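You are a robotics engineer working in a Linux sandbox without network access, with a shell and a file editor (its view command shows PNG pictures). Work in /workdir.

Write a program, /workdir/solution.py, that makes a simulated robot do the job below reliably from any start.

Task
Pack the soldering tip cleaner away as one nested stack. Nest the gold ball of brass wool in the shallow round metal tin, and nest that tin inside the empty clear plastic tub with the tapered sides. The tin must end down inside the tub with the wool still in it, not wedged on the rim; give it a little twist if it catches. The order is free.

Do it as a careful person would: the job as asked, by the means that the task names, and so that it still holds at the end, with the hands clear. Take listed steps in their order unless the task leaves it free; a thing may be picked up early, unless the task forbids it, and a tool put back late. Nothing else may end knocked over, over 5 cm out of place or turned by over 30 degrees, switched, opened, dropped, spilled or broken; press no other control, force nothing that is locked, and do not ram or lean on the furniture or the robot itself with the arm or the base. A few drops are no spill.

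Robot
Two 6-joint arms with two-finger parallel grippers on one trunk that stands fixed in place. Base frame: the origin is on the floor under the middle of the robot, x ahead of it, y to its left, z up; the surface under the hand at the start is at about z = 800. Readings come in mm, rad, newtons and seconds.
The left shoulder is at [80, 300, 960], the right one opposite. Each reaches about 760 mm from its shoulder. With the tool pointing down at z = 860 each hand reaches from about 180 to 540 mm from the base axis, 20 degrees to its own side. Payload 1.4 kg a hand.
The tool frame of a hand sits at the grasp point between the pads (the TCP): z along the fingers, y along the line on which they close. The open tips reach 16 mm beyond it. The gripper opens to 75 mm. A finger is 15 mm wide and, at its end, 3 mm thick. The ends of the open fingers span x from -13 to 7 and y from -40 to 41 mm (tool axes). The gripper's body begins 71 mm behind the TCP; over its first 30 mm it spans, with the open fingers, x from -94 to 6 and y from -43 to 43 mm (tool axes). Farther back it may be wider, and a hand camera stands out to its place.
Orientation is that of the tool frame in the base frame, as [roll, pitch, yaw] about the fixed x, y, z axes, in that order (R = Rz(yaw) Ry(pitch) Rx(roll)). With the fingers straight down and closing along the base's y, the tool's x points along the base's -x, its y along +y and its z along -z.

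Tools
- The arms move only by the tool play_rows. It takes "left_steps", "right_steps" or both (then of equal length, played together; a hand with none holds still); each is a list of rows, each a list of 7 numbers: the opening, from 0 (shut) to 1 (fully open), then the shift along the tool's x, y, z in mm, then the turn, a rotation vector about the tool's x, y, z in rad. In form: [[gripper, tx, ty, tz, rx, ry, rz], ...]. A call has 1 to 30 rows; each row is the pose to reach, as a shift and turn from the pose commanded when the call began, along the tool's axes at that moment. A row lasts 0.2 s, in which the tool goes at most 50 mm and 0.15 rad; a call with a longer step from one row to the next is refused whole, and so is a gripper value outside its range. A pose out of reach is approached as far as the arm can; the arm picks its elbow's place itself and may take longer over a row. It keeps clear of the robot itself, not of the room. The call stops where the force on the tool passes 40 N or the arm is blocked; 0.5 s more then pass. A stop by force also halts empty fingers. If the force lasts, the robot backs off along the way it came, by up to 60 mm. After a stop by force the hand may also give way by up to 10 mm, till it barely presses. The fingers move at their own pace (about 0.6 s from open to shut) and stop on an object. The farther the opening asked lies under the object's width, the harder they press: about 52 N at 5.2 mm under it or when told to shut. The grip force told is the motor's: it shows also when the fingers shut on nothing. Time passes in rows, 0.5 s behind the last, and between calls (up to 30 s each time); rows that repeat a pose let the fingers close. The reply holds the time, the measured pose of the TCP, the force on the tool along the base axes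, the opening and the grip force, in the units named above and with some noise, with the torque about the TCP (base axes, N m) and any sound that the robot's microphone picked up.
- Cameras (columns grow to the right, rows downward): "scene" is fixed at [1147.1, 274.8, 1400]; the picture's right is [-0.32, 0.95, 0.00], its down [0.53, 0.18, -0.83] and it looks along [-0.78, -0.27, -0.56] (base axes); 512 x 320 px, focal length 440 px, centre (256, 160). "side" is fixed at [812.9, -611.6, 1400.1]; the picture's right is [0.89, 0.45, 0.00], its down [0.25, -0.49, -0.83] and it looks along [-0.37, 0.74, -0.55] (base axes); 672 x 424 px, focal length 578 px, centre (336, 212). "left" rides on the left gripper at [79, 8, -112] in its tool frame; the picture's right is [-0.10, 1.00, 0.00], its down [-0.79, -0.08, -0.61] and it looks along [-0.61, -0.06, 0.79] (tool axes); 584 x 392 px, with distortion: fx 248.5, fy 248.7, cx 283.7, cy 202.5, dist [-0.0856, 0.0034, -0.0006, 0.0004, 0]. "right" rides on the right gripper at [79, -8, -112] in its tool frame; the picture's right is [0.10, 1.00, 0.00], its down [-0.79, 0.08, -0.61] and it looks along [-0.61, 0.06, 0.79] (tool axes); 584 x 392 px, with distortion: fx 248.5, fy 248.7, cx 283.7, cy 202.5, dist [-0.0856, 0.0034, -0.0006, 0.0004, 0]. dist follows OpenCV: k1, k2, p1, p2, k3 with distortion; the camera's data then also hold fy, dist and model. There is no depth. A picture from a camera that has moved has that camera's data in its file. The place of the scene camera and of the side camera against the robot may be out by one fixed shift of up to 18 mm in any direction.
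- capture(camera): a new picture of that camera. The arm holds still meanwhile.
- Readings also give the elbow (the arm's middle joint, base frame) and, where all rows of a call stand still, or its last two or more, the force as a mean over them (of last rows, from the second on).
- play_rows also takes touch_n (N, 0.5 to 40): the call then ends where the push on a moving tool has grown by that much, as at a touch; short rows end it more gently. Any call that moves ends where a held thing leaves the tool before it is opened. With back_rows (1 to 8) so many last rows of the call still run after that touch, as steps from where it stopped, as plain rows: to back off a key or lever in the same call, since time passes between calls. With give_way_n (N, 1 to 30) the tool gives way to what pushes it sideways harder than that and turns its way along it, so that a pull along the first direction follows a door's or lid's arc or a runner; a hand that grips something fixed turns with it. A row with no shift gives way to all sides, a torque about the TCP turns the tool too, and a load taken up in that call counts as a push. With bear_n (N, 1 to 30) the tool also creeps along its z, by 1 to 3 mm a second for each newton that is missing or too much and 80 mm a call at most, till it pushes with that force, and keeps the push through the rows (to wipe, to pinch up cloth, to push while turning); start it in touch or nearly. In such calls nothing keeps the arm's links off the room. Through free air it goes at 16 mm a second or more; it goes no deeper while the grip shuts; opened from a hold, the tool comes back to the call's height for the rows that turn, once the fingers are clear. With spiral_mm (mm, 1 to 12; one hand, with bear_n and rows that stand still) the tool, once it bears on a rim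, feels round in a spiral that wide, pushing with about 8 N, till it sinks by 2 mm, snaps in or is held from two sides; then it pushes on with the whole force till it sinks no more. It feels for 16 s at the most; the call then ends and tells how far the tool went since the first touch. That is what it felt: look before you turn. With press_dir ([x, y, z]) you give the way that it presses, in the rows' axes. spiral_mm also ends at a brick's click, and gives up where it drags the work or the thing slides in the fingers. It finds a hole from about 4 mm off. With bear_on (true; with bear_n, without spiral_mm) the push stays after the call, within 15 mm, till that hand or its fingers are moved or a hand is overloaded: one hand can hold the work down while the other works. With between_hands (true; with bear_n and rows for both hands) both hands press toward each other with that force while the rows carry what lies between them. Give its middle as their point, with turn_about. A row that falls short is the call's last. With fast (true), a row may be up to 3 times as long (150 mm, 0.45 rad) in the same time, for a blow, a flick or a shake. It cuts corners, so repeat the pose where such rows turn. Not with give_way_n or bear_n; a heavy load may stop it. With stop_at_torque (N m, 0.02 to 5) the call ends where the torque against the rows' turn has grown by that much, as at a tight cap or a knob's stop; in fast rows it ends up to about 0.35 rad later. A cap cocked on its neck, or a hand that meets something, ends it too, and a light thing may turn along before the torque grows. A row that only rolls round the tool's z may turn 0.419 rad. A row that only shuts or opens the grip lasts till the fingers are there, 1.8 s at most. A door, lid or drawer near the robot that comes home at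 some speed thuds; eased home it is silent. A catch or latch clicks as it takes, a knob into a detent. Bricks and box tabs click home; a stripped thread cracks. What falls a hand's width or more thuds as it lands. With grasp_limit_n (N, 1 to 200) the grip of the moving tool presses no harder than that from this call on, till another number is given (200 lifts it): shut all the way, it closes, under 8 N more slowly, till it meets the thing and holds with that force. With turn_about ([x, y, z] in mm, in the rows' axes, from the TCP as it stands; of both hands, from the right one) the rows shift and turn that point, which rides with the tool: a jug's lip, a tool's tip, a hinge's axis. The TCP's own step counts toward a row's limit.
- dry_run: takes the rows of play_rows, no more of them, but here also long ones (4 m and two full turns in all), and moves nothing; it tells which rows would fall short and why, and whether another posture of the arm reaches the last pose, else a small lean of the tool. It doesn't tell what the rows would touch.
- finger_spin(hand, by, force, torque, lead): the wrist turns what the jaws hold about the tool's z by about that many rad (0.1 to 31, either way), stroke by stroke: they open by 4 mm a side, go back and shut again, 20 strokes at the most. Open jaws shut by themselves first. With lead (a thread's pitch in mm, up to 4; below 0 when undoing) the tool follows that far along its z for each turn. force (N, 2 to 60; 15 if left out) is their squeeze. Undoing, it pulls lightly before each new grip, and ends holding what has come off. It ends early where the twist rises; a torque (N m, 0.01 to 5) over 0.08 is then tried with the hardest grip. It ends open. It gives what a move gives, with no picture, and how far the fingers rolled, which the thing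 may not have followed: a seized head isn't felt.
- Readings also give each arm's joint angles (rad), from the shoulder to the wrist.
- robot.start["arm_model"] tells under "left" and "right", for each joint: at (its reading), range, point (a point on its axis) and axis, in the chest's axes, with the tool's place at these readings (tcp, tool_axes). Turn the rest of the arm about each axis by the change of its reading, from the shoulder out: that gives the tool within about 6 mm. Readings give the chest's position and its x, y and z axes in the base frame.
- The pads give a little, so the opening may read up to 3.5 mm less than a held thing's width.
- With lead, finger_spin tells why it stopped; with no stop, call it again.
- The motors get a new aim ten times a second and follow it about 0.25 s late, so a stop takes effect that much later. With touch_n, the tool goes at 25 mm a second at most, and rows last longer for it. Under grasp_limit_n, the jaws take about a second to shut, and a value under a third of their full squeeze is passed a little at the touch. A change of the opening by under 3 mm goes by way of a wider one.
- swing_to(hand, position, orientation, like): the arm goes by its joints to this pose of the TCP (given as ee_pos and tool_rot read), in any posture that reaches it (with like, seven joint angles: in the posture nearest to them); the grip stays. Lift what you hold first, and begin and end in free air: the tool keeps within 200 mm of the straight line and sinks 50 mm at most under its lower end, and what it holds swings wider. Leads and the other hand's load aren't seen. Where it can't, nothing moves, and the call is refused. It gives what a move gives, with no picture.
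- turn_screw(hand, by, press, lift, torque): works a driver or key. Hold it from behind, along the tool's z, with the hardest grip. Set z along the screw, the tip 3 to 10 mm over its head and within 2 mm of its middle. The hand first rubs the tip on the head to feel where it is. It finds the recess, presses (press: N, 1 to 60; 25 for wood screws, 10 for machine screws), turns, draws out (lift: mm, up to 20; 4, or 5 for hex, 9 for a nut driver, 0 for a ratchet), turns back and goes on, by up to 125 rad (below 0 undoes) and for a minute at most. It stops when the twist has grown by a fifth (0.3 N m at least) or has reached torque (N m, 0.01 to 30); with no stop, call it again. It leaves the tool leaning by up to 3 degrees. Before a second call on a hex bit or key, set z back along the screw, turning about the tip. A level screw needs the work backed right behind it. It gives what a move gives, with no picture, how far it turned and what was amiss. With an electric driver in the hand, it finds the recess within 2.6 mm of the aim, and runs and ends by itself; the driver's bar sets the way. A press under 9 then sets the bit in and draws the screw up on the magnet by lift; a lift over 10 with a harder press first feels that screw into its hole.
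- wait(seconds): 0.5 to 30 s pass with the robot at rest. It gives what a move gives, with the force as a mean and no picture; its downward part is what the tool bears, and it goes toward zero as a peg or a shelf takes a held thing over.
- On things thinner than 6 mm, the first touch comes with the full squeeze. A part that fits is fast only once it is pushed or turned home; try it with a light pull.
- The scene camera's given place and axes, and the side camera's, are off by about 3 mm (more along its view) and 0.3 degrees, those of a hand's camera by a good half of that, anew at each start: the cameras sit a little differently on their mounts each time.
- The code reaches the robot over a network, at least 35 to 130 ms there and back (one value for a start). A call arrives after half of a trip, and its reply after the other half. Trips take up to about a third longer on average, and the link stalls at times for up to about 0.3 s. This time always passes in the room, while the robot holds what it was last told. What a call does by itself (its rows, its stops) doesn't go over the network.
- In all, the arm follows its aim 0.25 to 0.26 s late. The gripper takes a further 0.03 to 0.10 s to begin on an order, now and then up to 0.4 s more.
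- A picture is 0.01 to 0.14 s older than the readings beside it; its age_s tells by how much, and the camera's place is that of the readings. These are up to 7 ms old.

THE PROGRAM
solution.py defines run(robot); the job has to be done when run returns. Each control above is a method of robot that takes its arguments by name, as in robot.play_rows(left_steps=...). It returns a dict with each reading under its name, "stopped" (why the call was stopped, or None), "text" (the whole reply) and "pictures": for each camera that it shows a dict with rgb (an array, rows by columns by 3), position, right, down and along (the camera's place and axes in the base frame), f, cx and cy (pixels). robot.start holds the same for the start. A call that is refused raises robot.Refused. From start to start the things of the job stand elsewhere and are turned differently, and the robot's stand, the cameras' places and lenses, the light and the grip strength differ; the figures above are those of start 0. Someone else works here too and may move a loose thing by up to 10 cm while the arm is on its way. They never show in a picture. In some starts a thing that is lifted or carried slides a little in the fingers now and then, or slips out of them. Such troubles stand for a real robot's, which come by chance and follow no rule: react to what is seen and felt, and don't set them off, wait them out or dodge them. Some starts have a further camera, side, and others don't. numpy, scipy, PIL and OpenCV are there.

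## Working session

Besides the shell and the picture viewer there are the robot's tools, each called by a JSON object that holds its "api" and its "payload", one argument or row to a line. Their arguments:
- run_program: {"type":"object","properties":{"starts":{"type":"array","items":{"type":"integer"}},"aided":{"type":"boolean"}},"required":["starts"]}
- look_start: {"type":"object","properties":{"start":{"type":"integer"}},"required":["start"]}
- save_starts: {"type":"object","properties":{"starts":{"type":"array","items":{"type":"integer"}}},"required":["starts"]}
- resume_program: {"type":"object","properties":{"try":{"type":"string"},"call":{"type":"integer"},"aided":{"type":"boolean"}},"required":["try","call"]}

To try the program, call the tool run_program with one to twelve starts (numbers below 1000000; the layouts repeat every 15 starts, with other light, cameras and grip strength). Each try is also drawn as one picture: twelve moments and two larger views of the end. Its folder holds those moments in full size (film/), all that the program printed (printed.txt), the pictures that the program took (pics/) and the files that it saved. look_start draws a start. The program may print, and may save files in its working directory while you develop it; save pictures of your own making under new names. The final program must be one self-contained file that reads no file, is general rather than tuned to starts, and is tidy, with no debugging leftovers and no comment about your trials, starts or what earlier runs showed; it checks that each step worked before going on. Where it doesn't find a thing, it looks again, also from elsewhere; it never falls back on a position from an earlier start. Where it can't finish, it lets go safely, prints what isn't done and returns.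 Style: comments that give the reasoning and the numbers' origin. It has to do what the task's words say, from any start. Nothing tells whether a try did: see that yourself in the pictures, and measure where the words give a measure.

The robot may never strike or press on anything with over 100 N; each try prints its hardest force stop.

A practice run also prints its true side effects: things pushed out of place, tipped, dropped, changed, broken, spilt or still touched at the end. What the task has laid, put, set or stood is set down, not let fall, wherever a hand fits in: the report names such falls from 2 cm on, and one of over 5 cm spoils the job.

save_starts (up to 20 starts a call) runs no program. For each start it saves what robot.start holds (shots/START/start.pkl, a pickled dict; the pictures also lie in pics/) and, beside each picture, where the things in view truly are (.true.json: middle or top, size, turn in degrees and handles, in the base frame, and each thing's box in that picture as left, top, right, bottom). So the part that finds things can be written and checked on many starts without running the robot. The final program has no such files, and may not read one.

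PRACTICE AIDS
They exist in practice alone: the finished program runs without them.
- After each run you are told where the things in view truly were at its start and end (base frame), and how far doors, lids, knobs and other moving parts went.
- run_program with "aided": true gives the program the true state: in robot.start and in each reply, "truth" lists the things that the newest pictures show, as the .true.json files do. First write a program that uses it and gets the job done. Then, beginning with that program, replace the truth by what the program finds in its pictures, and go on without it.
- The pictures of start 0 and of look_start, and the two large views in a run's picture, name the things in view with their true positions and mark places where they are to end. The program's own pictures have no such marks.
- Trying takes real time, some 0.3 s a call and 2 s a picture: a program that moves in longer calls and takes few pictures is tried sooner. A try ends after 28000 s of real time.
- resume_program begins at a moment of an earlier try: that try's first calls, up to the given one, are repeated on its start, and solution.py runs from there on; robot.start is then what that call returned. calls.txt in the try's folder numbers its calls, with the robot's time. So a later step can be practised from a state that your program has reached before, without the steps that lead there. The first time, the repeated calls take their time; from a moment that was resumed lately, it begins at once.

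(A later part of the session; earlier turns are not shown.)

{"api": "run_program", "payload": {
  "starts": [45,46,47,48,49,50,51,52],
  "aided": true
}}

```text
start 45: the program ran to its end; ended at 164 s after 126 calls; force stops 0; side effects: none; picture: runs/027_start45/film.png
truly, at the start (base frame, mm): brass wool middle [623.0, -120.0, 813.0], turned -136.0 degrees; tip cleaner tin middle [630.0, 0.0, 812.0], turned -90.0 degrees; plastic tub middle [642.0, 123.0, 824.0], turned -137.0 degrees; rechargeable battery middle [508.0, 326.0, 828.0], turned -15.0 degrees; rechargeable battery middle [510.0, 348.0, 828.0], turned -38.0 degrees; cross-head terminal screw middle [523.0, -256.0, 828.0], turned to 0.0 degrees (shut 0.0, open 340.0); rechargeable battery middle [511.0, 369.0, 828.0], turned -61.0 degrees; cleaning brush middle [515.0, -380.0, 817.0], turned -78.0 degrees; rechargeable battery middle [513.0, 391.0, 828.0], turned -84.0 degrees; stripped wire middle [531.0, -257.0, 817.0], turned -7.0 degrees; terminal block middle [525.0, -240.0, 813.0], turned -97.0 degrees; battery rack middle [512.0, 380.0, 808.0], turned -94.0 degrees; slotted terminal screw middle [527.0, -224.0, 828.0], turned to 0.0 degrees (shut 0.0, open 340.0); rechargeable battery middle [514.0, 412.0, 828.0], turned -107.0 degrees; repair form pad middle [529.0, 226.0, 803.0], turned -97.0 degrees; rechargeable battery middle [516.0, 434.0, 828.0], turned -130.0 degrees
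truly, at the end (base frame, mm): brass wool middle [641.0, 126.0, 821.0], turned -108.0 degrees; tip cleaner tin middle [641.0, 125.0, 816.0], turned -79.0 degrees; plastic tub middle [642.0, 124.0, 824.0], turned -137.0 degrees; rechargeable battery middle [508.0, 326.0, 828.0], turned -15.0 degrees; rechargeable battery middle [510.0, 348.0, 828.0], turned -38.0 degrees; cross-head terminal screw middle [523.0, -256.0, 828.0], turned to 0.0 degrees (shut 0.0, open 340.0); rechargeable battery middle [511.0, 369.0, 828.0], turned -61.0 degrees; cleaning brush middle [515.0, -380.0, 817.0], turned -78.0 degrees; rechargeable battery middle [513.0, 391.0, 828.0], turned -84.0 degrees; slotted terminal screw middle [527.0, -224.0, 828.0], turned to 0.0 degrees (shut 0.0, open 340.0); stripped wire middle [531.0, -257.0, 817.0], turned -7.0 degrees; terminal block middle [525.0, -240.0, 813.0], turned -97.0 degrees; battery rack middle [512.0, 380.0, 808.0], turned -94.0 degrees; rechargeable battery middle [514.0, 412.0, 828.0], turned -107.0 degrees; repair form pad middle [529.0, 226.0, 803.0], turned -97.0 degrees; rechargeable battery middle [516.0, 434.0, 828.0], turned -130.0 degrees
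truly, parts that move: cross-head terminal screw turns from 0 (shut) to 340 (open) degrees: 0 at the start, 0 to 0 on the way, 0 at the end; slotted terminal screw turns from 0 (shut) to 340 (open) degrees: 0 at the start, 0 to 0 on the way, 0 at the end; pouch zip slides from 0 (shut) to 110 (open) mm: 0 at the start, 0 to 0 on the way, 0 at the end; bit case lid turns from 0 (shut) to 150 (open) degrees: -0 at the start, -0 to -0 on the way, -0 at the end; bit case latch turns from 0 (shut) to 75 (open) degrees: 0 at the start, 0 to 0 on the way, 0 at the end
The wool is in the tin, and the tin is in the tub.

start 46: the program ran to its end; ended at 178 s after 125 calls; force stops 0; side effects: none; picture: runs/027_start46/film.png
truly, at the start (base frame, mm): brass wool middle [650.0, -60.0, 813.0], turned -90.0 degrees; tip cleaner tin middle [612.0, 38.0, 812.0], turned 103.0 degrees; plastic tub middle [642.0, 173.0, 824.0], turned -137.0 degrees; cleaning brush middle [515.0, -330.0, 817.0], turned -78.0 degrees; rechargeable battery middle [508.0, 376.0, 828.0], turned -15.0 degrees; repair form pad middle [529.0, 276.0, 803.0], turned -97.0 degrees; rechargeable battery middle [510.0, 398.0, 828.0], turned -38.0 degrees; cross-head terminal screw middle [523.0, -206.0, 828.0], turned to 0.0 degrees (shut 0.0, open 340.0); rechargeable battery middle [511.0, 419.0, 828.0], turned -61.0 degrees; terminal block middle [525.0, -190.0, 813.0], turned -97.0 degrees; battery rack middle [512.0, 430.0, 808.0], turned -94.0 degrees; rechargeable battery middle [513.0, 441.0, 828.0], turned -84.0 degrees; rechargeable battery middle [514.0, 462.0, 828.0], turned -107.0 degrees; lid middle [610.0, -300.0, 847.0], turned -120.0 degrees; flux jar middle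 [610.0, -300.0, 825.0], turned -120.0 degrees; rechargeable battery middle [516.0, 484.0, 828.0], turned -130.0 degrees
truly, at the end (base frame, mm): brass wool middle [641.0, 174.0, 821.0], turned -65.0 degrees; tip cleaner tin middle [640.0, 174.0, 816.0], turned 117.0 degrees; plastic tub middle [642.0, 174.0, 824.0], turned -137.0 degrees; cleaning brush middle [515.0, -330.0, 817.0], turned -78.0 degrees; rechargeable battery middle [508.0, 376.0, 828.0], turned -15.0 degrees; rechargeable battery middle [510.0, 398.0, 828.0], turned -38.0 degrees; cross-head terminal screw middle [523.0, -206.0, 828.0], turned to 0.0 degrees (shut 0.0, open 340.0); repair form pad middle [529.0, 276.0, 803.0], turned -97.0 degrees; rechargeable battery middle [511.0, 419.0, 828.0], turned -61.0 degrees; slotted terminal screw middle [527.0, -174.0, 828.0], turned to 0.0 degrees (shut 0.0, open 340.0); terminal block middle [525.0, -190.0, 813.0], turned -97.0 degrees; rechargeable battery middle [513.0, 441.0, 828.0], turned -84.0 degrees; battery rack middle [512.0, 430.0, 808.0], turned -94.0 degrees; lid middle [610.0, -300.0, 847.0], turned -120.0 degrees; rechargeable battery middle [514.0, 462.0, 828.0], turned -107.0 degrees; flux jar middle [610.0, -300.0, 825.0], turned -120.0 degrees
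truly, parts that move: cross-head terminal screw turns from 0 (shut) to 340 (open) degrees: 0 at the start, 0 to 0 on the way, 0 at the end; slotted terminal screw turns from 0 (shut) to 340 (open) degrees: 0 at the start, 0 to 0 on the way, 0 at the end; pouch zip slides from 0 (shut) to 110 (open) mm: 0 at the start, 0 to 0 on the way, 0 at the end; tool pouch lid turns from 0 (shut) to 160 (open) degrees: -0 at the start, -0 to -0 on the way, -0 at the end; bit case latch turns from 0 (shut) to 75 (open) degrees: 0 at the start, 0 to 0 on the way, 0 at the end; bit case lid turns from 0 (shut) to 150 (open) degrees: -0 at the start, -0 to -0 on the way, -0 at the end
The wool is in the tin, and the tin is in the tub.

start 47: the program ran to its end; ended at 663 s after 344 calls; force stops 0; side effects: brass wool tipped; picture: runs/027_start47/film.png
truly, at the start (base frame, mm): brass wool middle [687.0, -185.0, 813.0], turned 178.0 degrees; tip cleaner tin middle [630.0, -50.0, 812.0], turned -90.0 degrees; plastic tub middle [642.0, 73.0, 824.0], turned -137.0 degrees; rechargeable battery middle [510.0, 298.0, 828.0], turned -38.0 degrees; rechargeable battery middle [508.0, 276.0, 828.0], turned -15.0 degrees; rechargeable battery middle [511.0, 319.0, 828.0], turned -61.0 degrees; rechargeable battery middle [513.0, 341.0, 828.0], turned -84.0 degrees; cross-head terminal screw middle [523.0, -306.0, 828.0], turned to 0.0 degrees (shut 0.0, open 340.0); battery rack middle [512.0, 330.0, 808.0], turned -94.0 degrees; slotted terminal screw middle [527.0, -274.0, 828.0], turned to 0.0 degrees (shut 0.0, open 340.0); rechargeable battery middle [514.0, 362.0, 828.0], turned -107.0 degrees; terminal block middle [525.0, -290.0, 813.0], turned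 -97.0 degrees; rechargeable battery middle [516.0, 384.0, 828.0], turned -130.0 degrees; cleaning brush middle [515.0, -430.0, 817.0], turned -78.0 degrees; repair form pad middle [529.0, 176.0, 803.0], turned -97.0 degrees; radio board middle [535.0, -165.0, 809.0], turned -114.0 degrees
truly, at the end (base frame, mm): brass wool middle [614.0, -143.0, 813.0], turned 170.0 degrees; tip cleaner tin middle [630.0, -50.0, 812.0], turned -90.0 degrees; plastic tub middle [642.0, 73.0, 824.0], turned -137.0 degrees; rechargeable battery middle [510.0, 298.0, 828.0], turned -38.0 degrees; rechargeable battery middle [508.0, 276.0, 828.0], turned -15.0 degrees; rechargeable battery middle [511.0, 319.0, 828.0], turned -61.0 degrees; rechargeable battery middle [513.0, 341.0, 828.0], turned -84.0 degrees; rechargeable battery middle [514.0, 362.0, 828.0], turned -107.0 degrees; battery rack middle [512.0, 330.0, 808.0], turned -94.0 degrees; rechargeable battery middle [516.0, 384.0, 828.0], turned -130.0 degrees; terminal block middle [525.0, -290.0, 813.0], turned -97.0 degrees; cleaning brush middle [515.0, -430.0, 817.0], turned -78.0 degrees; repair form pad middle [529.0, 176.0, 803.0], turned -97.0 degrees; radio board middle [534.0, -165.0, 809.0], turned -112.0 degrees; sponge middle [512.0, 480.0, 816.0]; lid middle [610.0, -400.0, 847.0], turned -120.0 degrees
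truly, parts that move: cross-head terminal screw turns from 0 (shut) to 340 (open) degrees: 0 at the start, 0 to 0 on the way, 0 at the end; slotted terminal screw turns from 0 (shut) to 340 (open) degrees: 0 at the start, 0 to 0 on the way, 0 at the end; pouch zip slides from 0 (shut) to 110 (open) mm: 0 at the start, 0 to 0 on the way, 0 at the end; tool pouch lid turns from 0 (shut) to 160 (open) degrees: -0 at the start, -0 to -0 on the way, -0 at the end
T: the right arm was stopped: stopped in row 11 (right hand): the held th
T: the wool is out of sight
T: the wool has been moved
T: the wool or the tin is out of reach
T: the wool is out of sight
T: the wool has been moved
T: the wool or the tin is out of reach
T: the wool is out of sight
T: the wool has been moved
T: the wool or the tin is out of reach
T: the wool is out of sight
T: the wool has been moved
Not done: the wool, tin and tub are not one stack, as the wool has been moved.

start 48: the program ran to its end; ended at 165 s after 124 calls; force stops 0; side effects: none; picture: runs/027_start48/film.png
truly, at the start (base frame, mm): brass wool middle [626.0, 77.0, 813.0], turned -163.0 degrees; tip cleaner tin middle [620.0, -50.0, 812.0], turned 90.0 degrees; plastic tub middle [608.0, -173.0, 824.0], turned 43.0 degrees; orange-ringed screwdriver bit middle [418.0, -328.0, 815.0], turned 46.0 degrees; yellow-ringed screwdriver bit middle [424.0, -334.0, 815.0], turned 46.0 degrees; green-ringed screwdriver bit middle [444.0, -289.0, 815.0], turned 46.0 degrees; black-ringed screwdriver bit middle [430.0, -340.0, 815.0], turned 46.0 degrees; cross-head screwdriver middle [400.0, -233.0, 813.0], turned 45.0 degrees; fuse box lid middle [353.0, 368.0, 840.0], turned to -0.0 degrees (shut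 0.0, open 110.0); sticky note middle [467.0, -280.0, 824.0], turned 46.0 degrees; fuse box middle [353.0, 368.0, 827.0], turned 0.0 degrees; bit case lid middle [468.0, -272.0, 821.0], turned to -0.0 degrees (shut 0.0, open 150.0); bit case middle [466.0, -271.0, 810.0], turned 46.0 degrees; wire offcut middle [361.0, -359.0, 800.0], turned 90.0 degrees; pump plunger middle [328.0, 252.0, 807.0], slid to -0.0 (shut 0.0, open 18.0); bit case latch middle [492.0, -307.0, 811.0], turned to 0.0 degrees (shut 0.0, open 75.0)
truly, at the end (base frame, mm): brass wool middle [611.0, -175.0, 821.0], turned 168.0 degrees; tip cleaner tin middle [610.0, -175.0, 816.0], turned 80.0 degrees; plastic tub middle [608.0, -175.0, 824.0], turned 44.0 degrees; fuse box lid middle [353.0, 368.0, 840.0], turned to -0.0 degrees (shut 0.0, open 110.0); cross-head screwdriver middle [400.0, -233.0, 813.0], turned 45.0 degrees; sticky note middle [467.0, -280.0, 824.0], turned 46.0 degrees; fuse box middle [353.0, 368.0, 827.0], turned 0.0 degrees; bit case lid middle [468.0, -272.0, 821.0], turned to -0.0 degrees (shut 0.0, open 150.0); wire offcut middle [361.0, -359.0, 800.0], turned 90.0 degrees; bit case middle [466.0, -271.0, 810.0], turned 46.0 degrees; ratchet screwdriver middle [336.0, 329.0, 828.0], turned 9.0 degrees; multimeter dial middle [378.0, 438.0, 861.0], turned to 0.0 degrees (shut 0.0, open 180.0); pump plunger middle [328.0, 252.0, 807.0], slid to -0.0 (shut 0.0, open 18.0); bit case latch middle [492.0, -307.0, 811.0], turned to 0.0 degrees (shut 0.0, open 75.0); soldering gun middle [278.0, -261.0, 820.0], turned -88.0 degrees; soldering iron middle [380.0, 216.0, 817.0], turned 10.0 degrees
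truly, parts that move: fuse box lid turns from 0 (shut) to 110 (open) degrees: -0 at the start, -0 to -0 on the way, -0 at the end; bit case lid turns from 0 (shut) to 150 (open) degrees: -0 at the start, -0 to -0 on the way, -0 at the end; pump plunger slides from 0 (shut) to 18 (open) mm: -0 at the start, -0 to -0 on the way, -0 at the end; bit case latch turns from 0 (shut) to 75 (open) degrees: 0 at the start, 0 to 0 on the way, 0 at the end; soldering iron switch slides from 0 (shut) to 6 (open) mm: -0 at the start, -0 to -0 on the way, -0 at the end; multimeter dial turns from 0 (shut) to 180 (open) degrees: 0 at the start, 0 to 0 on the way, 0 at the end; heat-sink clip jaw turns from 0 (shut) to 22 (open) degrees: -0 at the start, -0 to -0 on the way, -0 at the end; tool pouch lid turns from 0 (shut) to 160 (open) degrees: -0 at the start, -0 to -0 on the way, -0 at the end
The wool is in the tin, and the tin is in the tub.

start 49: the program ran to its end; ended at 184 s after 126 calls; force stops 0; side effects: none; picture: runs/027_start49/film.png
truly, at the start (base frame, mm): brass wool middle [681.0, -78.0, 813.0], turned -85.0 degrees; tip cleaner tin middle [630.0, 50.0, 812.0], turned -90.0 degrees; plastic tub middle [642.0, 173.0, 824.0], turned -137.0 degrees; cleaning brush middle [515.0, -330.0, 817.0], turned -78.0 degrees; rechargeable battery middle [508.0, 376.0, 828.0], turned -15.0 degrees; repair form pad middle [529.0, 276.0, 803.0], turned -97.0 degrees; cross-head terminal screw middle [523.0, -206.0, 828.0], turned to 0.0 degrees (shut 0.0, open 340.0); rechargeable battery middle [510.0, 398.0, 828.0], turned -38.0 degrees; rechargeable battery middle [511.0, 419.0, 828.0], turned -61.0 degrees; terminal block middle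 [525.0, -190.0, 813.0], turned -97.0 degrees; slotted terminal screw middle [527.0, -174.0, 828.0], turned to 0.0 degrees (shut 0.0, open 340.0); battery rack middle [512.0, 430.0, 808.0], turned -94.0 degrees; rechargeable battery middle [513.0, 441.0, 828.0], turned -84.0 degrees; rechargeable battery middle [514.0, 462.0, 828.0], turned -107.0 degrees; lid middle [610.0, -300.0, 847.0], turned -120.0 degrees; flux jar middle [610.0, -300.0, 825.0], turned -120.0 degrees
truly, at the end (base frame, mm): brass wool middle [642.0, 175.0, 821.0], turned -52.0 degrees; tip cleaner tin middle [642.0, 175.0, 816.0], turned -79.0 degrees; plastic tub middle [643.0, 174.0, 824.0], turned -137.0 degrees; cleaning brush middle [515.0, -330.0, 817.0], turned -78.0 degrees; rechargeable battery middle [508.0, 376.0, 828.0], turned -15.0 degrees; cross-head terminal screw middle [523.0, -206.0, 828.0], turned to 0.0 degrees (shut 0.0, open 340.0); rechargeable battery middle [510.0, 398.0, 828.0], turned -38.0 degrees; repair form pad middle [529.0, 276.0, 803.0], turned -97.0 degrees; rechargeable battery middle [511.0, 419.0, 828.0], turned -61.0 degrees; slotted terminal screw middle [527.0, -174.0, 828.0], turned to 0.0 degrees (shut 0.0, open 340.0); terminal block middle [525.0, -190.0, 813.0], turned -97.0 degrees; rechargeable battery middle [513.0, 441.0, 828.0], turned -84.0 degrees; battery rack middle [512.0, 430.0, 808.0], turned -94.0 degrees; lid middle [610.0, -300.0, 847.0], turned -120.0 degrees; rechargeable battery middle [514.0, 462.0, 828.0], turned -107.0 degrees; flux jar middle [610.0, -300.0, 825.0], turned -120.0 degrees
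truly, parts that move: cross-head terminal screw turns from 0 (shut) to 340 (open) degrees: 0 at the start, 0 to 0 on the way, 0 at the end; slotted terminal screw turns from 0 (shut) to 340 (open) degrees: 0 at the start, 0 to 0 on the way, 0 at the end; pouch zip slides from 0 (shut) to 110 (open) mm: 0 at the start, 0 to 0 on the way, 0 at the end; tool pouch lid turns from 0 (shut) to 160 (open) degrees: -0 at the start, -0 to -0 on the way, -0 at the end; bit case latch turns from 0 (shut) to 75 (open) degrees: 0 at the start, 0 to 0 on the way, 0 at the end; bit case lid turns from 0 (shut) to 150 (open) degrees: -0 at the start, -0 to -0 on the way, -0 at the end
The wool is in the tin, and the tin is in the tub.

start 50: the program ran to its end; ended at 243 s after 166 calls; force stops 0; side effects: none; picture: runs/027_start50/film.png
truly, at the start (base frame, mm): brass wool middle [663.0, -47.0, 813.0], turned 5.0 degrees; tip cleaner tin middle [572.0, 135.0, 812.0], turned 83.0 degrees; plastic tub middle [692.0, 173.0, 824.0], turned -137.0 degrees; cleaning brush middle [565.0, -330.0, 817.0], turned -78.0 degrees; rechargeable battery middle [558.0, 376.0, 828.0], turned -15.0 degrees; rechargeable battery middle [560.0, 398.0, 828.0], turned -38.0 degrees; repair form pad middle [579.0, 276.0, 803.0], turned -97.0 degrees; rechargeable battery middle [561.0, 419.0, 828.0], turned -61.0 degrees; terminal block middle [575.0, -190.0, 813.0], turned -97.0 degrees; battery rack middle [562.0, 430.0, 808.0], turned -94.0 degrees; rechargeable battery middle [563.0, 441.0, 828.0], turned -84.0 degrees; rechargeable battery middle [564.0, 462.0, 828.0], turned -107.0 degrees; rechargeable battery middle [566.0, 484.0, 828.0], turned -130.0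 degrees; lid middle [660.0, -300.0, 847.0], turned -120.0 degrees; flux jar middle [660.0, -300.0, 825.0], turned -120.0 degrees; kitchen scale middle [608.0, -520.0, 809.0], turned 0.0 degrees
truly, at the end (base frame, mm): brass wool middle [688.0, 176.0, 821.0], turned 35.0 degrees; tip cleaner tin middle [689.0, 176.0, 816.0], turned 93.0 degrees; plastic tub middle [693.0, 174.0, 824.0], turned -137.0 degrees; cleaning brush middle [565.0, -330.0, 817.0], turned -78.0 degrees; rechargeable battery middle [558.0, 376.0, 828.0], turned -15.0 degrees; rechargeable battery middle [560.0, 398.0, 828.0], turned -38.0 degrees; cross-head terminal screw middle [573.0, -206.0, 828.0], turned to 0.0 degrees (shut 0.0, open 340.0); repair form pad middle [579.0, 276.0, 803.0], turned -97.0 degrees; rechargeable battery middle [561.0, 419.0, 828.0], turned -61.0 degrees; slotted terminal screw middle [577.0, -174.0, 828.0], turned to 0.0 degrees (shut 0.0, open 340.0); terminal block middle [575.0, -190.0, 813.0], turned -97.0 degrees; rechargeable battery middle [563.0, 441.0, 828.0], turned -84.0 degrees; battery rack middle [562.0, 430.0, 808.0], turned -94.0 degrees; rechargeable battery middle [564.0, 462.0, 828.0], turned -107.0 degrees; lid middle [660.0, -300.0, 847.0], turned -120.0 degrees; rechargeable battery middle [566.0, 484.0, 828.0], turned -130.0 degrees
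truly, parts that move: slotted terminal screw turns from 0 (shut) to 340 (open) degrees: 0 at the start, 0 to 0 on the way, 0 at the end; cross-head terminal screw turns from 0 (shut) to 340 (open) degrees: 0 at the start, 0 to 0 on the way, 0 at the end; pouch zip slides from 0 (shut) to 110 (open) mm: 0 at the start, 0 to 0 on the way, 0 at the end; tool pouch lid turns from 0 (shut) to 160 (open) degrees: -0 at the start, -0 to -0 on the way, -0 at the end; bit case latch turns from 0 (shut) to 75 (open) degrees: 0 at the start, 0 to 0 on the way, 0 at the end; bit case lid turns from 0 (shut) to 150 (open) degrees: -0 at the start, -0 to -0 on the way, -0 at the end
T: the left arm was stopped: stopped in row 9 (left hand): the held thing
The wool is in the tin, and the tin is in the tub.

start 51: the program ran to its end; ended at 173 s after 127 calls; force stops 0; side effects: none; picture: runs/027_start51/film.png
truly, at the start (base frame, mm): brass wool middle [663.0, -119.0, 813.0], turned 1.0 degrees; tip cleaner tin middle [670.0, 5.0, 812.0], turned 94.0 degrees; plastic tub middle [692.0, 123.0, 824.0], turned -137.0 degrees; rechargeable battery middle [558.0, 326.0, 828.0], turned -15.0 degrees; rechargeable battery middle [560.0, 348.0, 828.0], turned -38.0 degrees; rechargeable battery middle [561.0, 369.0, 828.0], turned -61.0 degrees; cleaning brush middle [565.0, -380.0, 817.0], turned -78.0 degrees; rechargeable battery middle [563.0, 391.0, 828.0], turned -84.0 degrees; battery rack middle [562.0, 380.0, 808.0], turned -94.0 degrees; terminal block middle [575.0, -240.0, 813.0], turned -97.0 degrees; rechargeable battery middle [564.0, 412.0, 828.0], turned -107.0 degrees; repair form pad middle [579.0, 226.0, 803.0], turned -97.0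 degrees; rechargeable battery middle [566.0, 434.0, 828.0], turned -130.0 degrees; lid middle [660.0, -350.0, 847.0], turned -120.0 degrees; flux jar middle [660.0, -350.0, 825.0], turned -120.0 degrees; radio board middle [585.0, -115.0, 809.0], turned -114.0 degrees
truly, at the end (base frame, mm): brass wool middle [692.0, 125.0, 821.0], turned 16.0 degrees; tip cleaner tin middle [692.0, 125.0, 816.0], turned 104.0 degrees; plastic tub middle [692.0, 124.0, 824.0], turned -137.0 degrees; rechargeable battery middle [558.0, 326.0, 828.0], turned -15.0 degrees; rechargeable battery middle [560.0, 348.0, 828.0], turned -38.0 degrees; rechargeable battery middle [561.0, 369.0, 828.0], turned -61.0 degrees; cross-head terminal screw middle [573.0, -256.0, 828.0], turned to 0.0 degrees (shut 0.0, open 340.0); rechargeable battery middle [563.0, 391.0, 828.0], turned -84.0 degrees; cleaning brush middle [565.0, -380.0, 817.0], turned -78.0 degrees; slotted terminal screw middle [577.0, -224.0, 828.0], turned to 0.0 degrees (shut 0.0, open 340.0); battery rack middle [562.0, 380.0, 808.0], turned -94.0 degrees; terminal block middle [575.0, -240.0, 813.0], turned -97.0 degrees; rechargeable battery middle [564.0, 412.0, 828.0], turned -107.0 degrees; repair form pad middle [579.0, 226.0, 803.0], turned -97.0 degrees; rechargeable battery middle [566.0, 434.0, 828.0], turned -130.0 degrees; lid middle [660.0, -350.0, 847.0], turned -120.0 degrees
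truly, parts that move: slotted terminal screw turns from 0 (shut) to 340 (open) degrees: 0 at the start, 0 to 0 on the way, 0 at the end; cross-head terminal screw turns from 0 (shut) to 340 (open) degrees: 0 at the start, 0 to 0 on the way, 0 at the end; pouch zip slides from 0 (shut) to 110 (open) mm: 0 at the start, 0 to 0 on the way, 0 at the end; tool pouch lid turns from 0 (shut) to 160 (open) degrees: -0 at the start, -0 to -0 on the way, -0 at the end; bit case lid turns from 0 (shut) to 150 (open) degrees: -0 at the start, -0 to -0 on the way, -0 at the end; bit case latch turns from 0 (shut) to 75 (open) degrees: 0 at the start, 0 to 0 on the way, 0 at the end
The wool is in the tin, and the tin is in the tub.

start 52: the program ran to its end; ended at 888 s after 417 calls; force stops 0; side effects: none; picture: runs/027_start52/film.png
truly, at the start (base frame, mm): brass wool middle [673.0, -79.0, 813.0], turned -95.0 degrees; tip cleaner tin middle [630.0, 43.0, 812.0], turned -91.0 degrees; plastic tub middle [642.0, 173.0, 824.0], turned -137.0 degrees; cleaning brush middle [515.0, -330.0, 817.0], turned -78.0 degrees; rechargeable battery middle [508.0, 376.0, 828.0], turned -15.0 degrees; repair form pad middle [529.0, 276.0, 803.0], turned -97.0 degrees; rechargeable battery middle [510.0, 398.0, 828.0], turned -38.0 degrees; cross-head terminal screw middle [523.0, -206.0, 828.0], turned to 0.0 degrees (shut 0.0, open 340.0); rechargeable battery middle [511.0, 419.0, 828.0], turned -61.0 degrees; terminal block middle [525.0, -190.0, 813.0], turned -97.0 degrees; battery rack middle [512.0, 430.0, 808.0], turned -94.0 degrees; rechargeable battery middle [513.0, 441.0, 828.0], turned -84.0 degrees; slotted terminal screw middle [527.0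, -174.0, 828.0], turned to 0.0 degrees (shut 0.0, open 340.0); rechargeable battery middle [514.0, 462.0, 828.0], turned -107.0 degrees; lid middle [610.0, -300.0, 847.0], turned -120.0 degrees; flux jar middle [610.0, -300.0, 825.0], turned -120.0 degrees
truly, at the end (base frame, mm): brass wool middle [635.0, 143.0, 864.0], turned -54.0 degrees; tip cleaner tin middle [635.0, 142.0, 860.0], turned -85.0 degrees; plastic tub middle [642.0, 173.0, 824.0], turned -137.0 degrees; cleaning brush middle [515.0, -330.0, 817.0], turned -78.0 degrees; rechargeable battery middle [508.0, 376.0, 828.0], turned -15.0 degrees; rechargeable battery middle [510.0, 398.0, 828.0], turned -38.0 degrees; repair form pad middle [529.0, 276.0, 803.0], turned -97.0 degrees; rechargeable battery middle [511.0, 419.0, 828.0], turned -61.0 degrees; terminal block middle [525.0, -190.0, 813.0], turned -97.0 degrees; rechargeable battery middle [513.0, 441.0, 828.0], turned -84.0 degrees; battery rack middle [512.0, 430.0, 808.0], turned -94.0 degrees; lid middle [610.0, -300.0, 847.0], turned -120.0 degrees; rechargeable battery middle [514.0, 462.0, 828.0], turned -107.0 degrees; flux jar middle [610.0, -300.0, 825.0], turned -120.0 degrees; rechargeable battery middle [516.0, 484.0, 828.0], turned -130.0 degrees; small nut middle [613.0, 204.0, 801.0], turned -80.0 degrees
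truly, parts that move: cross-head terminal screw turns from 0 (shut) to 340 (open) degrees: 0 at the start, 0 to 0 on the way, 0 at the end; slotted terminal screw turns from 0 (shut) to 340 (open) degrees: 0 at the start, 0 to 0 on the way, 0 at the end; pouch zip slides from 0 (shut) to 110 (open) mm: 0 at the start, 0 to 0 on the way, 0 at the end; tool pouch lid turns from 0 (shut) to 160 (open) degrees: -0 at the start, -0 to -0 on the way, -0 at the end; bit case latch turns from 0 (shut) to 75 (open) degrees: 0 at the start, 0 to 0 on the way, 0 at the end; bit case lid turns from 0 (shut) to 150 (open) degrees: -0 at the start, -0 to -0 on the way, -0 at the end
T: the left arm was stopped: stopped in row 12 (left hand): the held thin
T: the wool is out of sight
T: the wool is out of sight
T: the fingers do not get hold of the wedged wool
T: the tin is out of sight
T: the wool is out of sight
T: the wool is out of sight
T: the wool is out of sight
T: the wool is out of sight
T: the wool has been moved
T: the tin with the wool is out of sight
T: the tin with the wool is out of sight
Not done: the wool, tin and tub are not one stack, as the tin with the wool is out of sight.
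```

```bash
cd /workdir && grep -v "match\|aimed" runs/027_start47/notes.txt | cut -c1-170 | head -110
```

```text
9 mount [2.1 1.4 2.5]
9   search 4 tin 0.3 [ 5.  -7.5  3.4]
9   search 4 tub 0.18 [ 3.  -8.   2.6]
9   search 4 wool 0.34 [ 5.5 -7.5  3. ]
9   search 4 full 0.1 [  70.  -142.5    3.4]
9   search 4 stack 0.08 [  35.5 -270.5    2.6]
9   search 4 wool^ 0.09 [-202.   512.5    3. ]
9   search 4 full^ 0.06 [-147.5  377.5    3.4]
9   search 4 stack^ 0.04 [-162.   254.5    2.6]
9 STOCK ['wool', 'tin', 'tub']
11    fit locate tin [ 4.6 -1.   4.6] [-0.7 -0.1] 0.41 1.0
13    fit locate wool [ 4.9 -5.3  1.4] [ 0.2 -0.7] 0.34 1.0
16    fit pick wool [ 1.2 -2.6  4.3] [-0.4 -0. ] 0.32 1.0
18    fit pick wool [ 2.1 -2.1  3.2] [-0.2  0.2] 0.32 0.99
24    fit pick wool [ 1.8 -1.8  2.8] [-0.4  0.7] 0.32 0.95
30    fit pick wool [ 1.7 -2.2  3. ] [-0.3  1. ] 0.35 0.97
32    fit pick wool [ 2.8 -1.4  2.1] [-0.3  0. ] 0.33 0.89
32 PICKED wool right tilt 46 skew -0.0 tips up 13.2 fwd -0.7 lat 1.1 w 49.3 ool687,-186,813/0 tin630,-50,812/0 tub642,73,824/0
34 TROUBLE aim the right arm was stopped: stopped in row 11 (right hand): the held thing left the tool; t ool614,-143,813/180 tin630,-50,812/0 tub642,73,824/0
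46 mount [1.7 1.6 2.4]
46   search 4 tin 0.32 [ 7.5 -5.   3.4]
46   search 4 tub 0.18 [ 8.  -3.   2.6]
46   search 4 wool 0.02 [148.5 -74.5   3. ]
46   search 4 full 0.03 [155.  217.5   3.4]
46   search 4 stack 0.04 [115.5  84.5   2.6]
46   search 4 wool^ 0.0 [-194. -187.    3.]
46   search 4 full^ 0.0 [-210.  -280.     3.4]
46   search 4 stack^ 0.04 [-162.   254.5    2.6]
57 mount [-2.3 -0.9  0. ]
57   search 4 tin 0.28 [5.  0.  3.4]
57   search 4 tub 0.21 [ 5.5 -0.5  2.6]
57   search 4 wool 0.12 [113.5  20.5   3. ]
57   search 4 full 0.09 [105.  -82.5   3.4]
57   search 4 stack 0.06 [-114.5 -373.     2.6]
57   search 4 wool^ 0.0 [-194. -187.    3.]
57   search 4 full^ 0.0 [-210.  -280.     3.4]
57   search 4 stack^ 0.02 [ -32.  -208.     2.6]
57 STOCK ['wool', 'tin', 'tub']
61    fit locate tin [ 4.1 -0.6  2.8] [-0.6 -0.3] 0.43 1.0
63    fit locate wool [145.5  22.    1.8] [-0.6 -0.4] 0.12 0.3
63   search 1 wool 0.0 [ -6.5 -99.5   3. ]
63    fit locate wool [  16.3 -110.8    4.4] [-0.5  1.7] 0.14 0.31
65    fit locate wool [147.5  34.3 -36.8] [ 0.1 -0.6] 0.15 0.3
65   search 1 wool 0.0 [ -6.5 -99.5   3. ]
65    fit locate wool [ -17.  -114.2  -20. ] [0.1 0.3] 0.04 0.34
67    fit locate wool [88.5  0.2 15.5] [-0.1  0.8] 0.14 0.3
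67   search 1 wool 0.0 [ -6.5 -99.5   3. ]
67    fit locate wool [ -6.5 -99.5   3. ] [0. 0.] 0.0 0.31
67 TROUBLE locate the wool is out of sight ool614,-143,813/180 tin630,-50,812/0 tub642,73,824/0
77 mount [1.1 1.9 2.5]
77   search 4 tin 0.28 [ -2.5 -10.    3.4]
77   search 4 tub 0.16 [ -4.5 -13.    2.6]
77   search 4 wool 0.07 [-14. -17.   3.]
77   search 4 full 0.06 [ -35.  -112.5    3.4]
77   search 4 stack 0.04 [98.  74.5  2.6]
77   search 4 wool^ 0.2 [-4.  -9.5  3. ]
77   search 4 full^ 0.0 [-210.  -280.     3.4]
77   search 4 stack^ 0.03 [ -42.  -230.5    2.6]
77 STOCK ['wool^', 'tin', 'tub']
79    fit locate tin [ 2.2 -0.1  2.3] [-0.2 -0. ] 0.42 1.0
81    fit locate wool^ [ 7.5 -1.6 -3. ] [-1.1  0.9] 0.39 0.3
81   search 1 wool^ 0.0 [-124.  -129.5    3. ]
81    fit locate wool^ [-109.2 -124.4   23.5] [-0.2 -0.1] 0.08 1.0
83    fit locate wool^ [-0.9  2.8 -1.9] [ 0.2 -1.1] 0.37 0.38
83   search 1 wool^ 0.0 [-124.  -129.5    3. ]
83    fit locate wool^ [ -95.8 -146.1   -1.8] [ 0.1 -0.5] 0.22 0.3
85    fit locate wool^ [ 5.4 -7.4 -0.4] [-0.8  1.6] 0.34 0.93
88    fit pick wool^ [ 8.2 -2.4  0.1] [-1.7  1. ] 0.37 1.0
90    fit pick wool^ [ 6.8 -2.4  0.5] [-1.   0.9] 0.36 0.96
97    fit pick wool^ [ 7.6 -1.9  0.6] [-1.6  2. ] 0.33 0.84
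106    fit pick wool^ [ 5.2 -4.   1. ] [-0.3  0.3] 0.32 0.48
106   search 1 wool^ 0.14 [ 0.1 -6.9  0.6]
106    fit pick wool^ [ 5.2 -3.9  1. ] [-0.4  0.2] 0.32 0.48
109    fit locate wool^ [ 6.5  0.  -2.8] [-1.3  0.3] 0.41 0.3
109   search 1 wool^ 0.0 [-112.4 -121.9    0.6]
109    fit locate wool^ [ -94.8 -111.3   20.6] [-0.1  0.3] 0.07 1.0
111    fit locate wool^ [ 0.4  2.1 -2.7] [ 0.  -0.9] 0.38 0.43
111   search 1 wool^ 0.06 [ -4.9 -11.9   0.6]
111    fit locate wool^ [ 0.5  2.1 -2.7] [-0.1 -0.9] 0.38 0.43
113    fit locate wool^ [ 4.8 -6.4 -0.3] [-0.8  0.2] 0.36 0.95
113 TROUBLE pick the wool has been moved ool614,-143,813/180 tin630,-50,812/0 tub642,73,824/0
123 mount [2.  1.5 2.6]
123   search 4 tin 0.31 [ 5.  -7.5  3.4]
123   search 4 tub 0.18 [ 5.5 -8.   2.6]
123   search 4 wool 0.05 [-26.5  -9.5   3. ]
123   search 4 full 0.04 [150.  220.    3.4]
123   search 4 stack 0.05 [115.5  69.5   2.6]
123   search 4 wool^ 0.09 [-129.   470.5    3. ]
123   search 4 full^ 0.05 [-142.5  377.5    3.4]
123   search 4 stack^ 0.04 [-147.   249.5    2.6]
133 mount [-2.  -0.4 -0.1]
133   search 4 tin 0.27 [0.  7.5 3.4]
133   search 4 tub 0.26 [0.5 4.5 2.6]
133   search 4 wool 0.14 [166.  -34.5   3. ]
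133   search 4 full 0.12 [ 160.  -140.     3.4]
133   search 4 stack 0.06 [ 115.5 -218.     2.6]
133   search 4 wool^ 0.0 [-194. -187.    3.]
133   search 4 full^ 0.0 [-210.  -280.     3.4]
133   search 4 stack^ 0.0 [-222.  -403.     2.6]
133 STOCK ['wool', 'tin', 'tub']
133 TROUBLE work the wool or the tin is out of reach ool614,-143,813/180 tin630,-50,812/0 tub642,73,824/0
143 mount [-1.9 -0.5 -0. ]
143   search 4 tin 0.28 [2.5 2.5 3.4]
143   search 4 tub 0.24 [0.5 4.5 2.6]
143   search 4 wool 0.12 [108.5  23.    3. ]
143   search 4 full 0.11 [ 165.  -147.5    3.4]
143   search 4 stack 0.06 [ -79.5 -403.     2.6]
143   search 4 wool^ 0.0 [-194. -187.    3.]
143   search 4 full^ 0.0 [-210.  -280.     3.4]
143   search 4 stack^ 0.0 [-222.  -403.     2.6]
```

View /workdir/runs/027_start47/film.png

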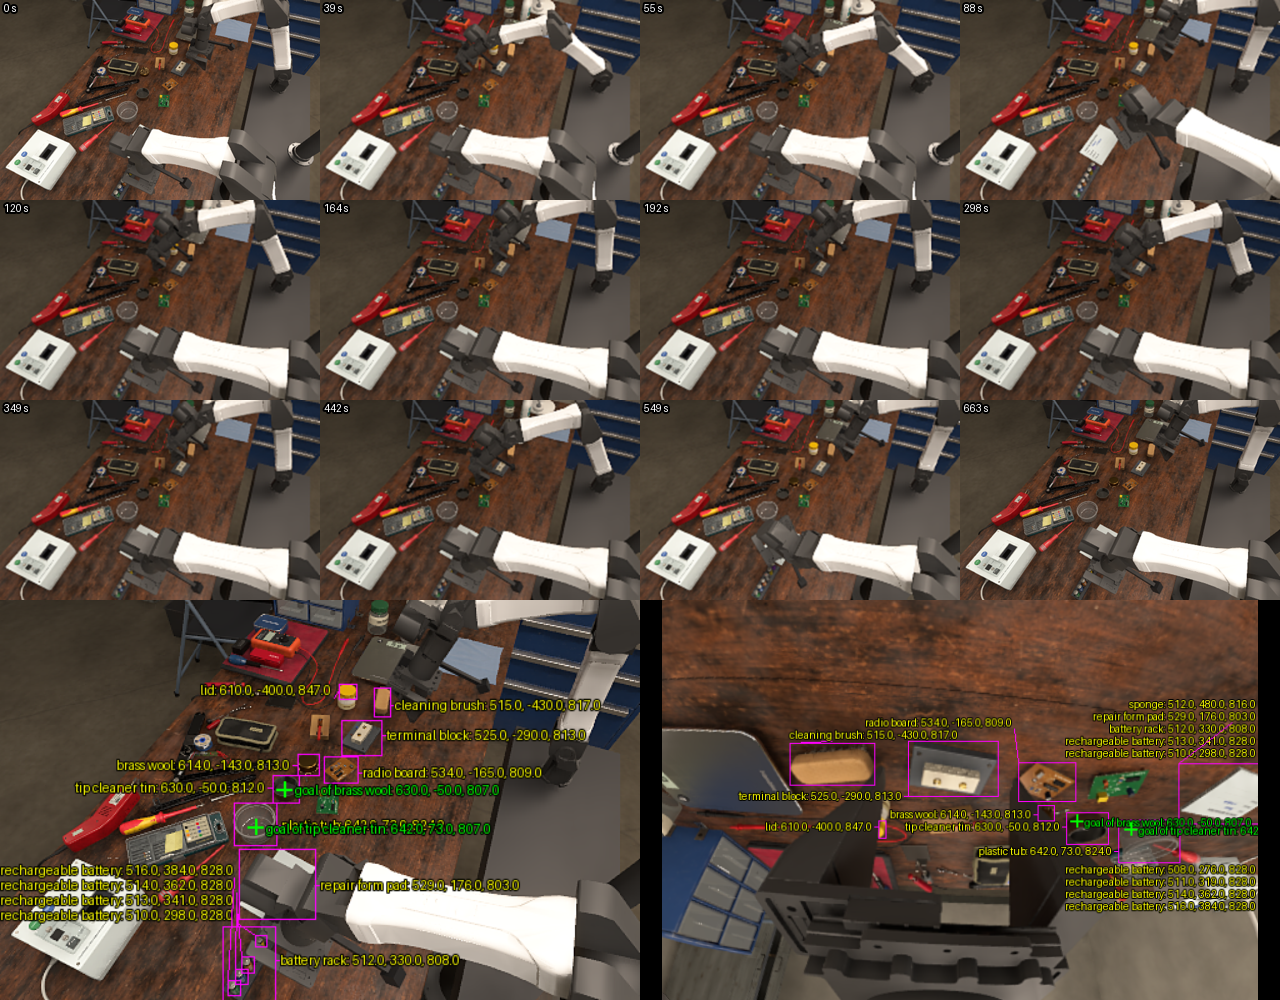

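```bash
cd /workdir && cat dat.py steps.py
```

```text
import pickle,sys,glob,numpy as np,time,os
np.set_printoptions(linewidth=200,suppress=True,precision=1)
exec(''.join(open(f).read() for f in sorted(glob.glob('/workdir/src/[0-9]*.py'))))
FULL={'w':'brass wool','t':'tip cleaner tin','u':'plastic tub'}
def views(run,tags=None):
    L=pickle.load(open(run+'/log.pkl','rb')); out=[]
    for i,e in enumerate(L):
        if e['name']=='capture' and 'view' in e and (tags is None or e['tag'] in tags):
            h=e['kw']['camera']; v=View(e['reply']['pictures'][h],e['tcp'],e['tool']); v.place,v.axes=e['view']['place'],e['view']['axes']
            v.tag,v.tcp,v.tool,v.side,v.width,v.i,v.run=e['tag'],e['tcp'],e['tool'],h,e['width'],i,run
            v.T={k:np.array(e['truth'][n]['centre'],float) for k,n in FULL.items() if n in e['truth']}
            v.tilt={k:e['truth'][n]['tilt'] for k,n in FULL.items() if n in e['truth']}
            v.hide_hand(v.tcp,v.tool,v.width); out.append(v)
    return out
def crop(v,P,r,size=400,curves=(),gamma=0.7,pts=()):
    c=v.project(P); d=(P-v.place)@v.axes[:,2]; h=r*v.focal[0]/d; s=size/(2*h)
    M=np.array([[-s,0,size/2+s*c[0]],[0,-s,size/2+s*c[1]]])
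    im=cv2.warpAffine((255*(v.rgb[:,:,::-1]/255.)**gamma).astype(np.uint8),M,(size,size),flags=cv2.INTER_CUBIC)
    for cu,col in curves:
        for u in v.project(cu)@M[:,:2].T+M[:,2]:
            if np.abs(u).max()<5000: cv2.circle(im,(int(round(u[0])),int(round(u[1]))),1,col,-1)
    for cu,col in pts:
        for u in cu@M[:,:2].T+M[:,2]:
            if np.abs(u).max()<5000: cv2.circle(im,(int(round(u[0])),int(round(u[1]))),1,col,-1)
    cv2.putText(im,v.run.split('_')[-1][5:]+' '+v.tag,(3,14),0,0.5,(0,255,255),1)
    return im
def tile(ims,cols,out='/workdir/v/a.png'):
    ims=list(ims)
    while len(ims)%cols: ims.append(np.zeros_like(ims[0]))
    cv2.imwrite(out,np.vstack([np.hstack(ims[j:j+cols]) for j in range(0,len(ims),cols)]))
WOOL,FULL_TIN,STACK=CURLS_UP
SH={'w':WOOL,'t':TIN,'u':TUB}
def foot(v,k): return v.T[k]+{'w':-13,'t':-12.4,'u':-23.6}[k]*UP
def show(v,k,f,a,r=None,size=380):
    sh=SH[k]; p,w,i=outline(v,sh,f[None],a[None],3)
    p=p.reshape(-1,2); ok=sample(v.free,p[None])[0,:,0]>.9
    return crop(v,f+a*sh.height/2,r or sh.radius*1.45,size,pts=[(p[ok],(0,255,0)),(p[~ok],(0,0,255))])
import pickle,sys,numpy as np
from scipy.spatial.transform import Rotation
np.set_printoptions(linewidth=200,suppress=True,precision=1,floatmode='fixed')
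L=pickle.load(open('runs/'+sys.argv[1]+'/log.pkl','rb')); lo,hi=int(sys.argv[2]),int(sys.argv[3]); prev=L[0]['reply']
for i,e in enumerate(L):
    if e['name']!='play_rows': continue
    r=e['reply']; s='left' if 'left_steps' in e['kw'] else 'right'; rows=e['kw'][s+'_steps']
    if lo<=i<=hi:
        p0,p1=np.array(prev[s+'_ee_pos']),np.array(r[s+'_ee_pos']); A=Rotation.from_euler('xyz',prev[s+'_tool_rot']).as_matrix()
        h=(p0-[80,300 if s=='left' else -300,0])*[1,1,0]; h/=np.linalg.norm(h); B=np.array([h,np.cross([0,0,1],h),[0,0,1]])
        T=e['truth']
        print(i,e['tag'][:12],len(rows),'cmd',B@A@rows[-1][1:4],'got',B@(p1-p0),'z %.1f'%p1[2],'F',B@r[s+'_force'],'w',r[s+'_gripper_width'],*([np.array(T[n]['centre'],int)%100 for n in ('brass wool','tip cleaner tin','plastic tub')] if len(sys.argv)>4 else []))
    prev=r
```

```bash
cd /workdir && grep -v "match\|  fit\|search" runs/027_start52/notes.txt | cut -c1-190 | head -40; echo; grep -v "match\|  fit\|search" runs/027_start50/notes.txt | cut -c1-190 | head -40
```

```text
9 mount [ 1.7 -0.   2. ]
20 mount [-0.3  1.1 -4.4]
20 STOCK ['wool', 'tin', 'tub']
44 PICKED wool right tilt 51 skew -0.0 tips up 10.2 fwd -4.7 lat -0.6 w 49.1 ool677,-76,815/6 tin630,43,812/0 tub642,173,824/0
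52 sunk True [-2.3 -0.6 -0.8] ool628,43,844/6 tin630,43,812/0 tub642,173,824/0
54 sunk True [ 0.5  0.1 -1.2] ool631,45,844/6 tin630,43,812/0 tub642,173,824/0
54 aimed tips up 10.3 fwd -4.5 lat -0.6 w 49.1 ool631,45,844/6 tin630,43,812/0 tub642,173,824/0
58 sunk True [ 0.  -0.1  0.1] ool630,45,832/6 tin630,43,812/0 tub642,173,824/0
61 RELEASED ool630,43,817/0 tin630,43,812/0 tub642,173,824/0
63 seated True ool630,43,817/0 tin630,43,812/0 tub642,173,824/0
91 PICKED full left tilt 44 skew 0.0 tips up 16.0 fwd -1.0 lat -1.0 w 58.8 ool631,45,817/0 tin631,45,812/0 tub642,173,824/0
95 TROUBLE aim the left arm was stopped: stopped in row 12 (left hand): the held thing left the tool; the ool635,143,864/0 tin635,142,860/0 tub642,173,824/0
105 mount [-0.1  1.2 -4.3]
115 mount [ 1.9 -0.   1.8]
115 STOCK ['wool', 'tin', 'tub']
123 TROUBLE locate the wool is out of sight ool635,143,864/0 tin635,142,860/0 tub642,173,824/0
133 mount [-0.1  1.3 -4. ]
143 mount [ 1.6 -0.3  1.9]
143 STOCK ['wool', 'tin', 'tub']
151 TROUBLE locate the wool is out of sight ool635,143,864/0 tin635,142,860/0 tub642,173,824/0
161 mount [-0.1  1.1 -4. ]
171 mount [1.7 0.  1.9]
171 STOCK ['full', 'tub']
173 seated False ool635,143,864/0 tin635,142,860/0 tub642,173,824/0
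194 TROUBLE unwedge the fingers do not get hold of the wedged wool ool635,143,864/0 tin635,142,860/0 tub642,173,824/0
206 mount [-0.1  1.1 -4. ]
216 mount [ 1.7 -0.2  1.7]
216 STOCK ['wool^', 'tin', 'tub']
222 TROUBLE locate the tin is out of sight ool635,143,864/0 tin635,142,860/0 tub642,173,824/0
232 mount [ 2.3 -0.3  1.5]
242 mount [-0.3  1.2 -4.4]
242 STOCK ['wool', 'tin', 'tub']
248 TROUBLE locate the wool is out of sight ool635,143,864/0 tin635,142,860/0 tub642,173,824/0
258 mount [-0.1  1.2 -3.9]
268 mount [ 1.8 -0.2  1.9]
268 STOCK ['wool', 'tin', 'tub']
276 TROUBLE locate the wool is out of sight ool635,143,864/0 tin635,142,860/0 tub642,173,824/0
286 mount [-0.4  1.5 -4.2]
296 mount [ 1.7 -0.3  2.1]
296 STOCK ['wool^', 'tin', 'tub']

9 mount [ 1.7  0.8 -3.1]
19 mount [-1.  -3.3  1.3]
19 STOCK ['wool', 'tin', 'tub']
48 PICKED wool right tilt 51 skew -0.0 tips up 8.9 fwd -2.6 lat 1.9 w 49.0 ool665,-49,815/5 tin572,135,812/0 tub692,173,824/0
58 sunk True [-0.7 -0.3 -4.3] ool570,133,841/6 tin572,135,812/0 tub692,173,824/0
60 sunk True [-0.4  0.4 -2.4] ool572,135,842/6 tin572,135,812/0 tub692,173,824/0
60 aimed tips up 8.9 fwd -2.5 lat 1.9 w 49.0 ool572,135,842/6 tin572,135,812/0 tub692,173,824/0
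62 sunk True [-1.6 -0.8  0.5] ool571,134,831/6 tin572,135,812/0 tub692,173,824/0
67 RELEASED ool572,134,817/0 tin572,135,812/0 tub692,173,824/0
69 seated True ool572,134,817/0 tin572,135,812/0 tub692,173,824/0
96 PICKED full left tilt 51 skew -0.0 tips up 16.3 fwd -3.4 lat 0.2 w 57.7 ool573,135,817/0 tin572,136,813/0 tub692,173,824/0
97 TROUBLE aim the left arm was stopped: stopped in row 9 (left hand): the held thing left the tool; the  ool571,136,817/0 tin570,137,812/0 tub692,173,824/0
109 mount [-1.2 -3.2  1.5]
109 STOCK ['full', 'tub']
111 seated True ool571,136,817/0 tin570,137,812/0 tub692,173,824/0
137 PICKED full left tilt 51 skew -0.0 tips up 16.1 fwd -6.1 lat 0.4 w 57.4 ool570,135,817/0 tin570,136,812/0 tub692,173,824/0
146 sunk True [-0.3 -0.1 -1. ] ool690,174,875/0 tin690,174,870/0 tub692,173,824/0
147 sunk True [ 0.1  0.  -0.8] ool690,174,875/0 tin690,174,870/0 tub692,173,824/0
147 aimed tips up 16.1 fwd -6.1 lat 0.4 w 57.4 ool690,174,875/0 tin690,174,870/0 tub692,173,824/0
155 sunk True [ 0.2  0.7 -0.7] ool691,175,840/2 tin690,175,835/2 tub692,173,824/0
160 RELEASED ool688,176,821/0 tin689,176,816/0 tub693,174,824/0
162 seated True ool688,176,821/0 tin689,176,816/0 tub693,174,824/0
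166 END ool688,176,821/0 tin689,176,816/0 tub693,174,824/0
```

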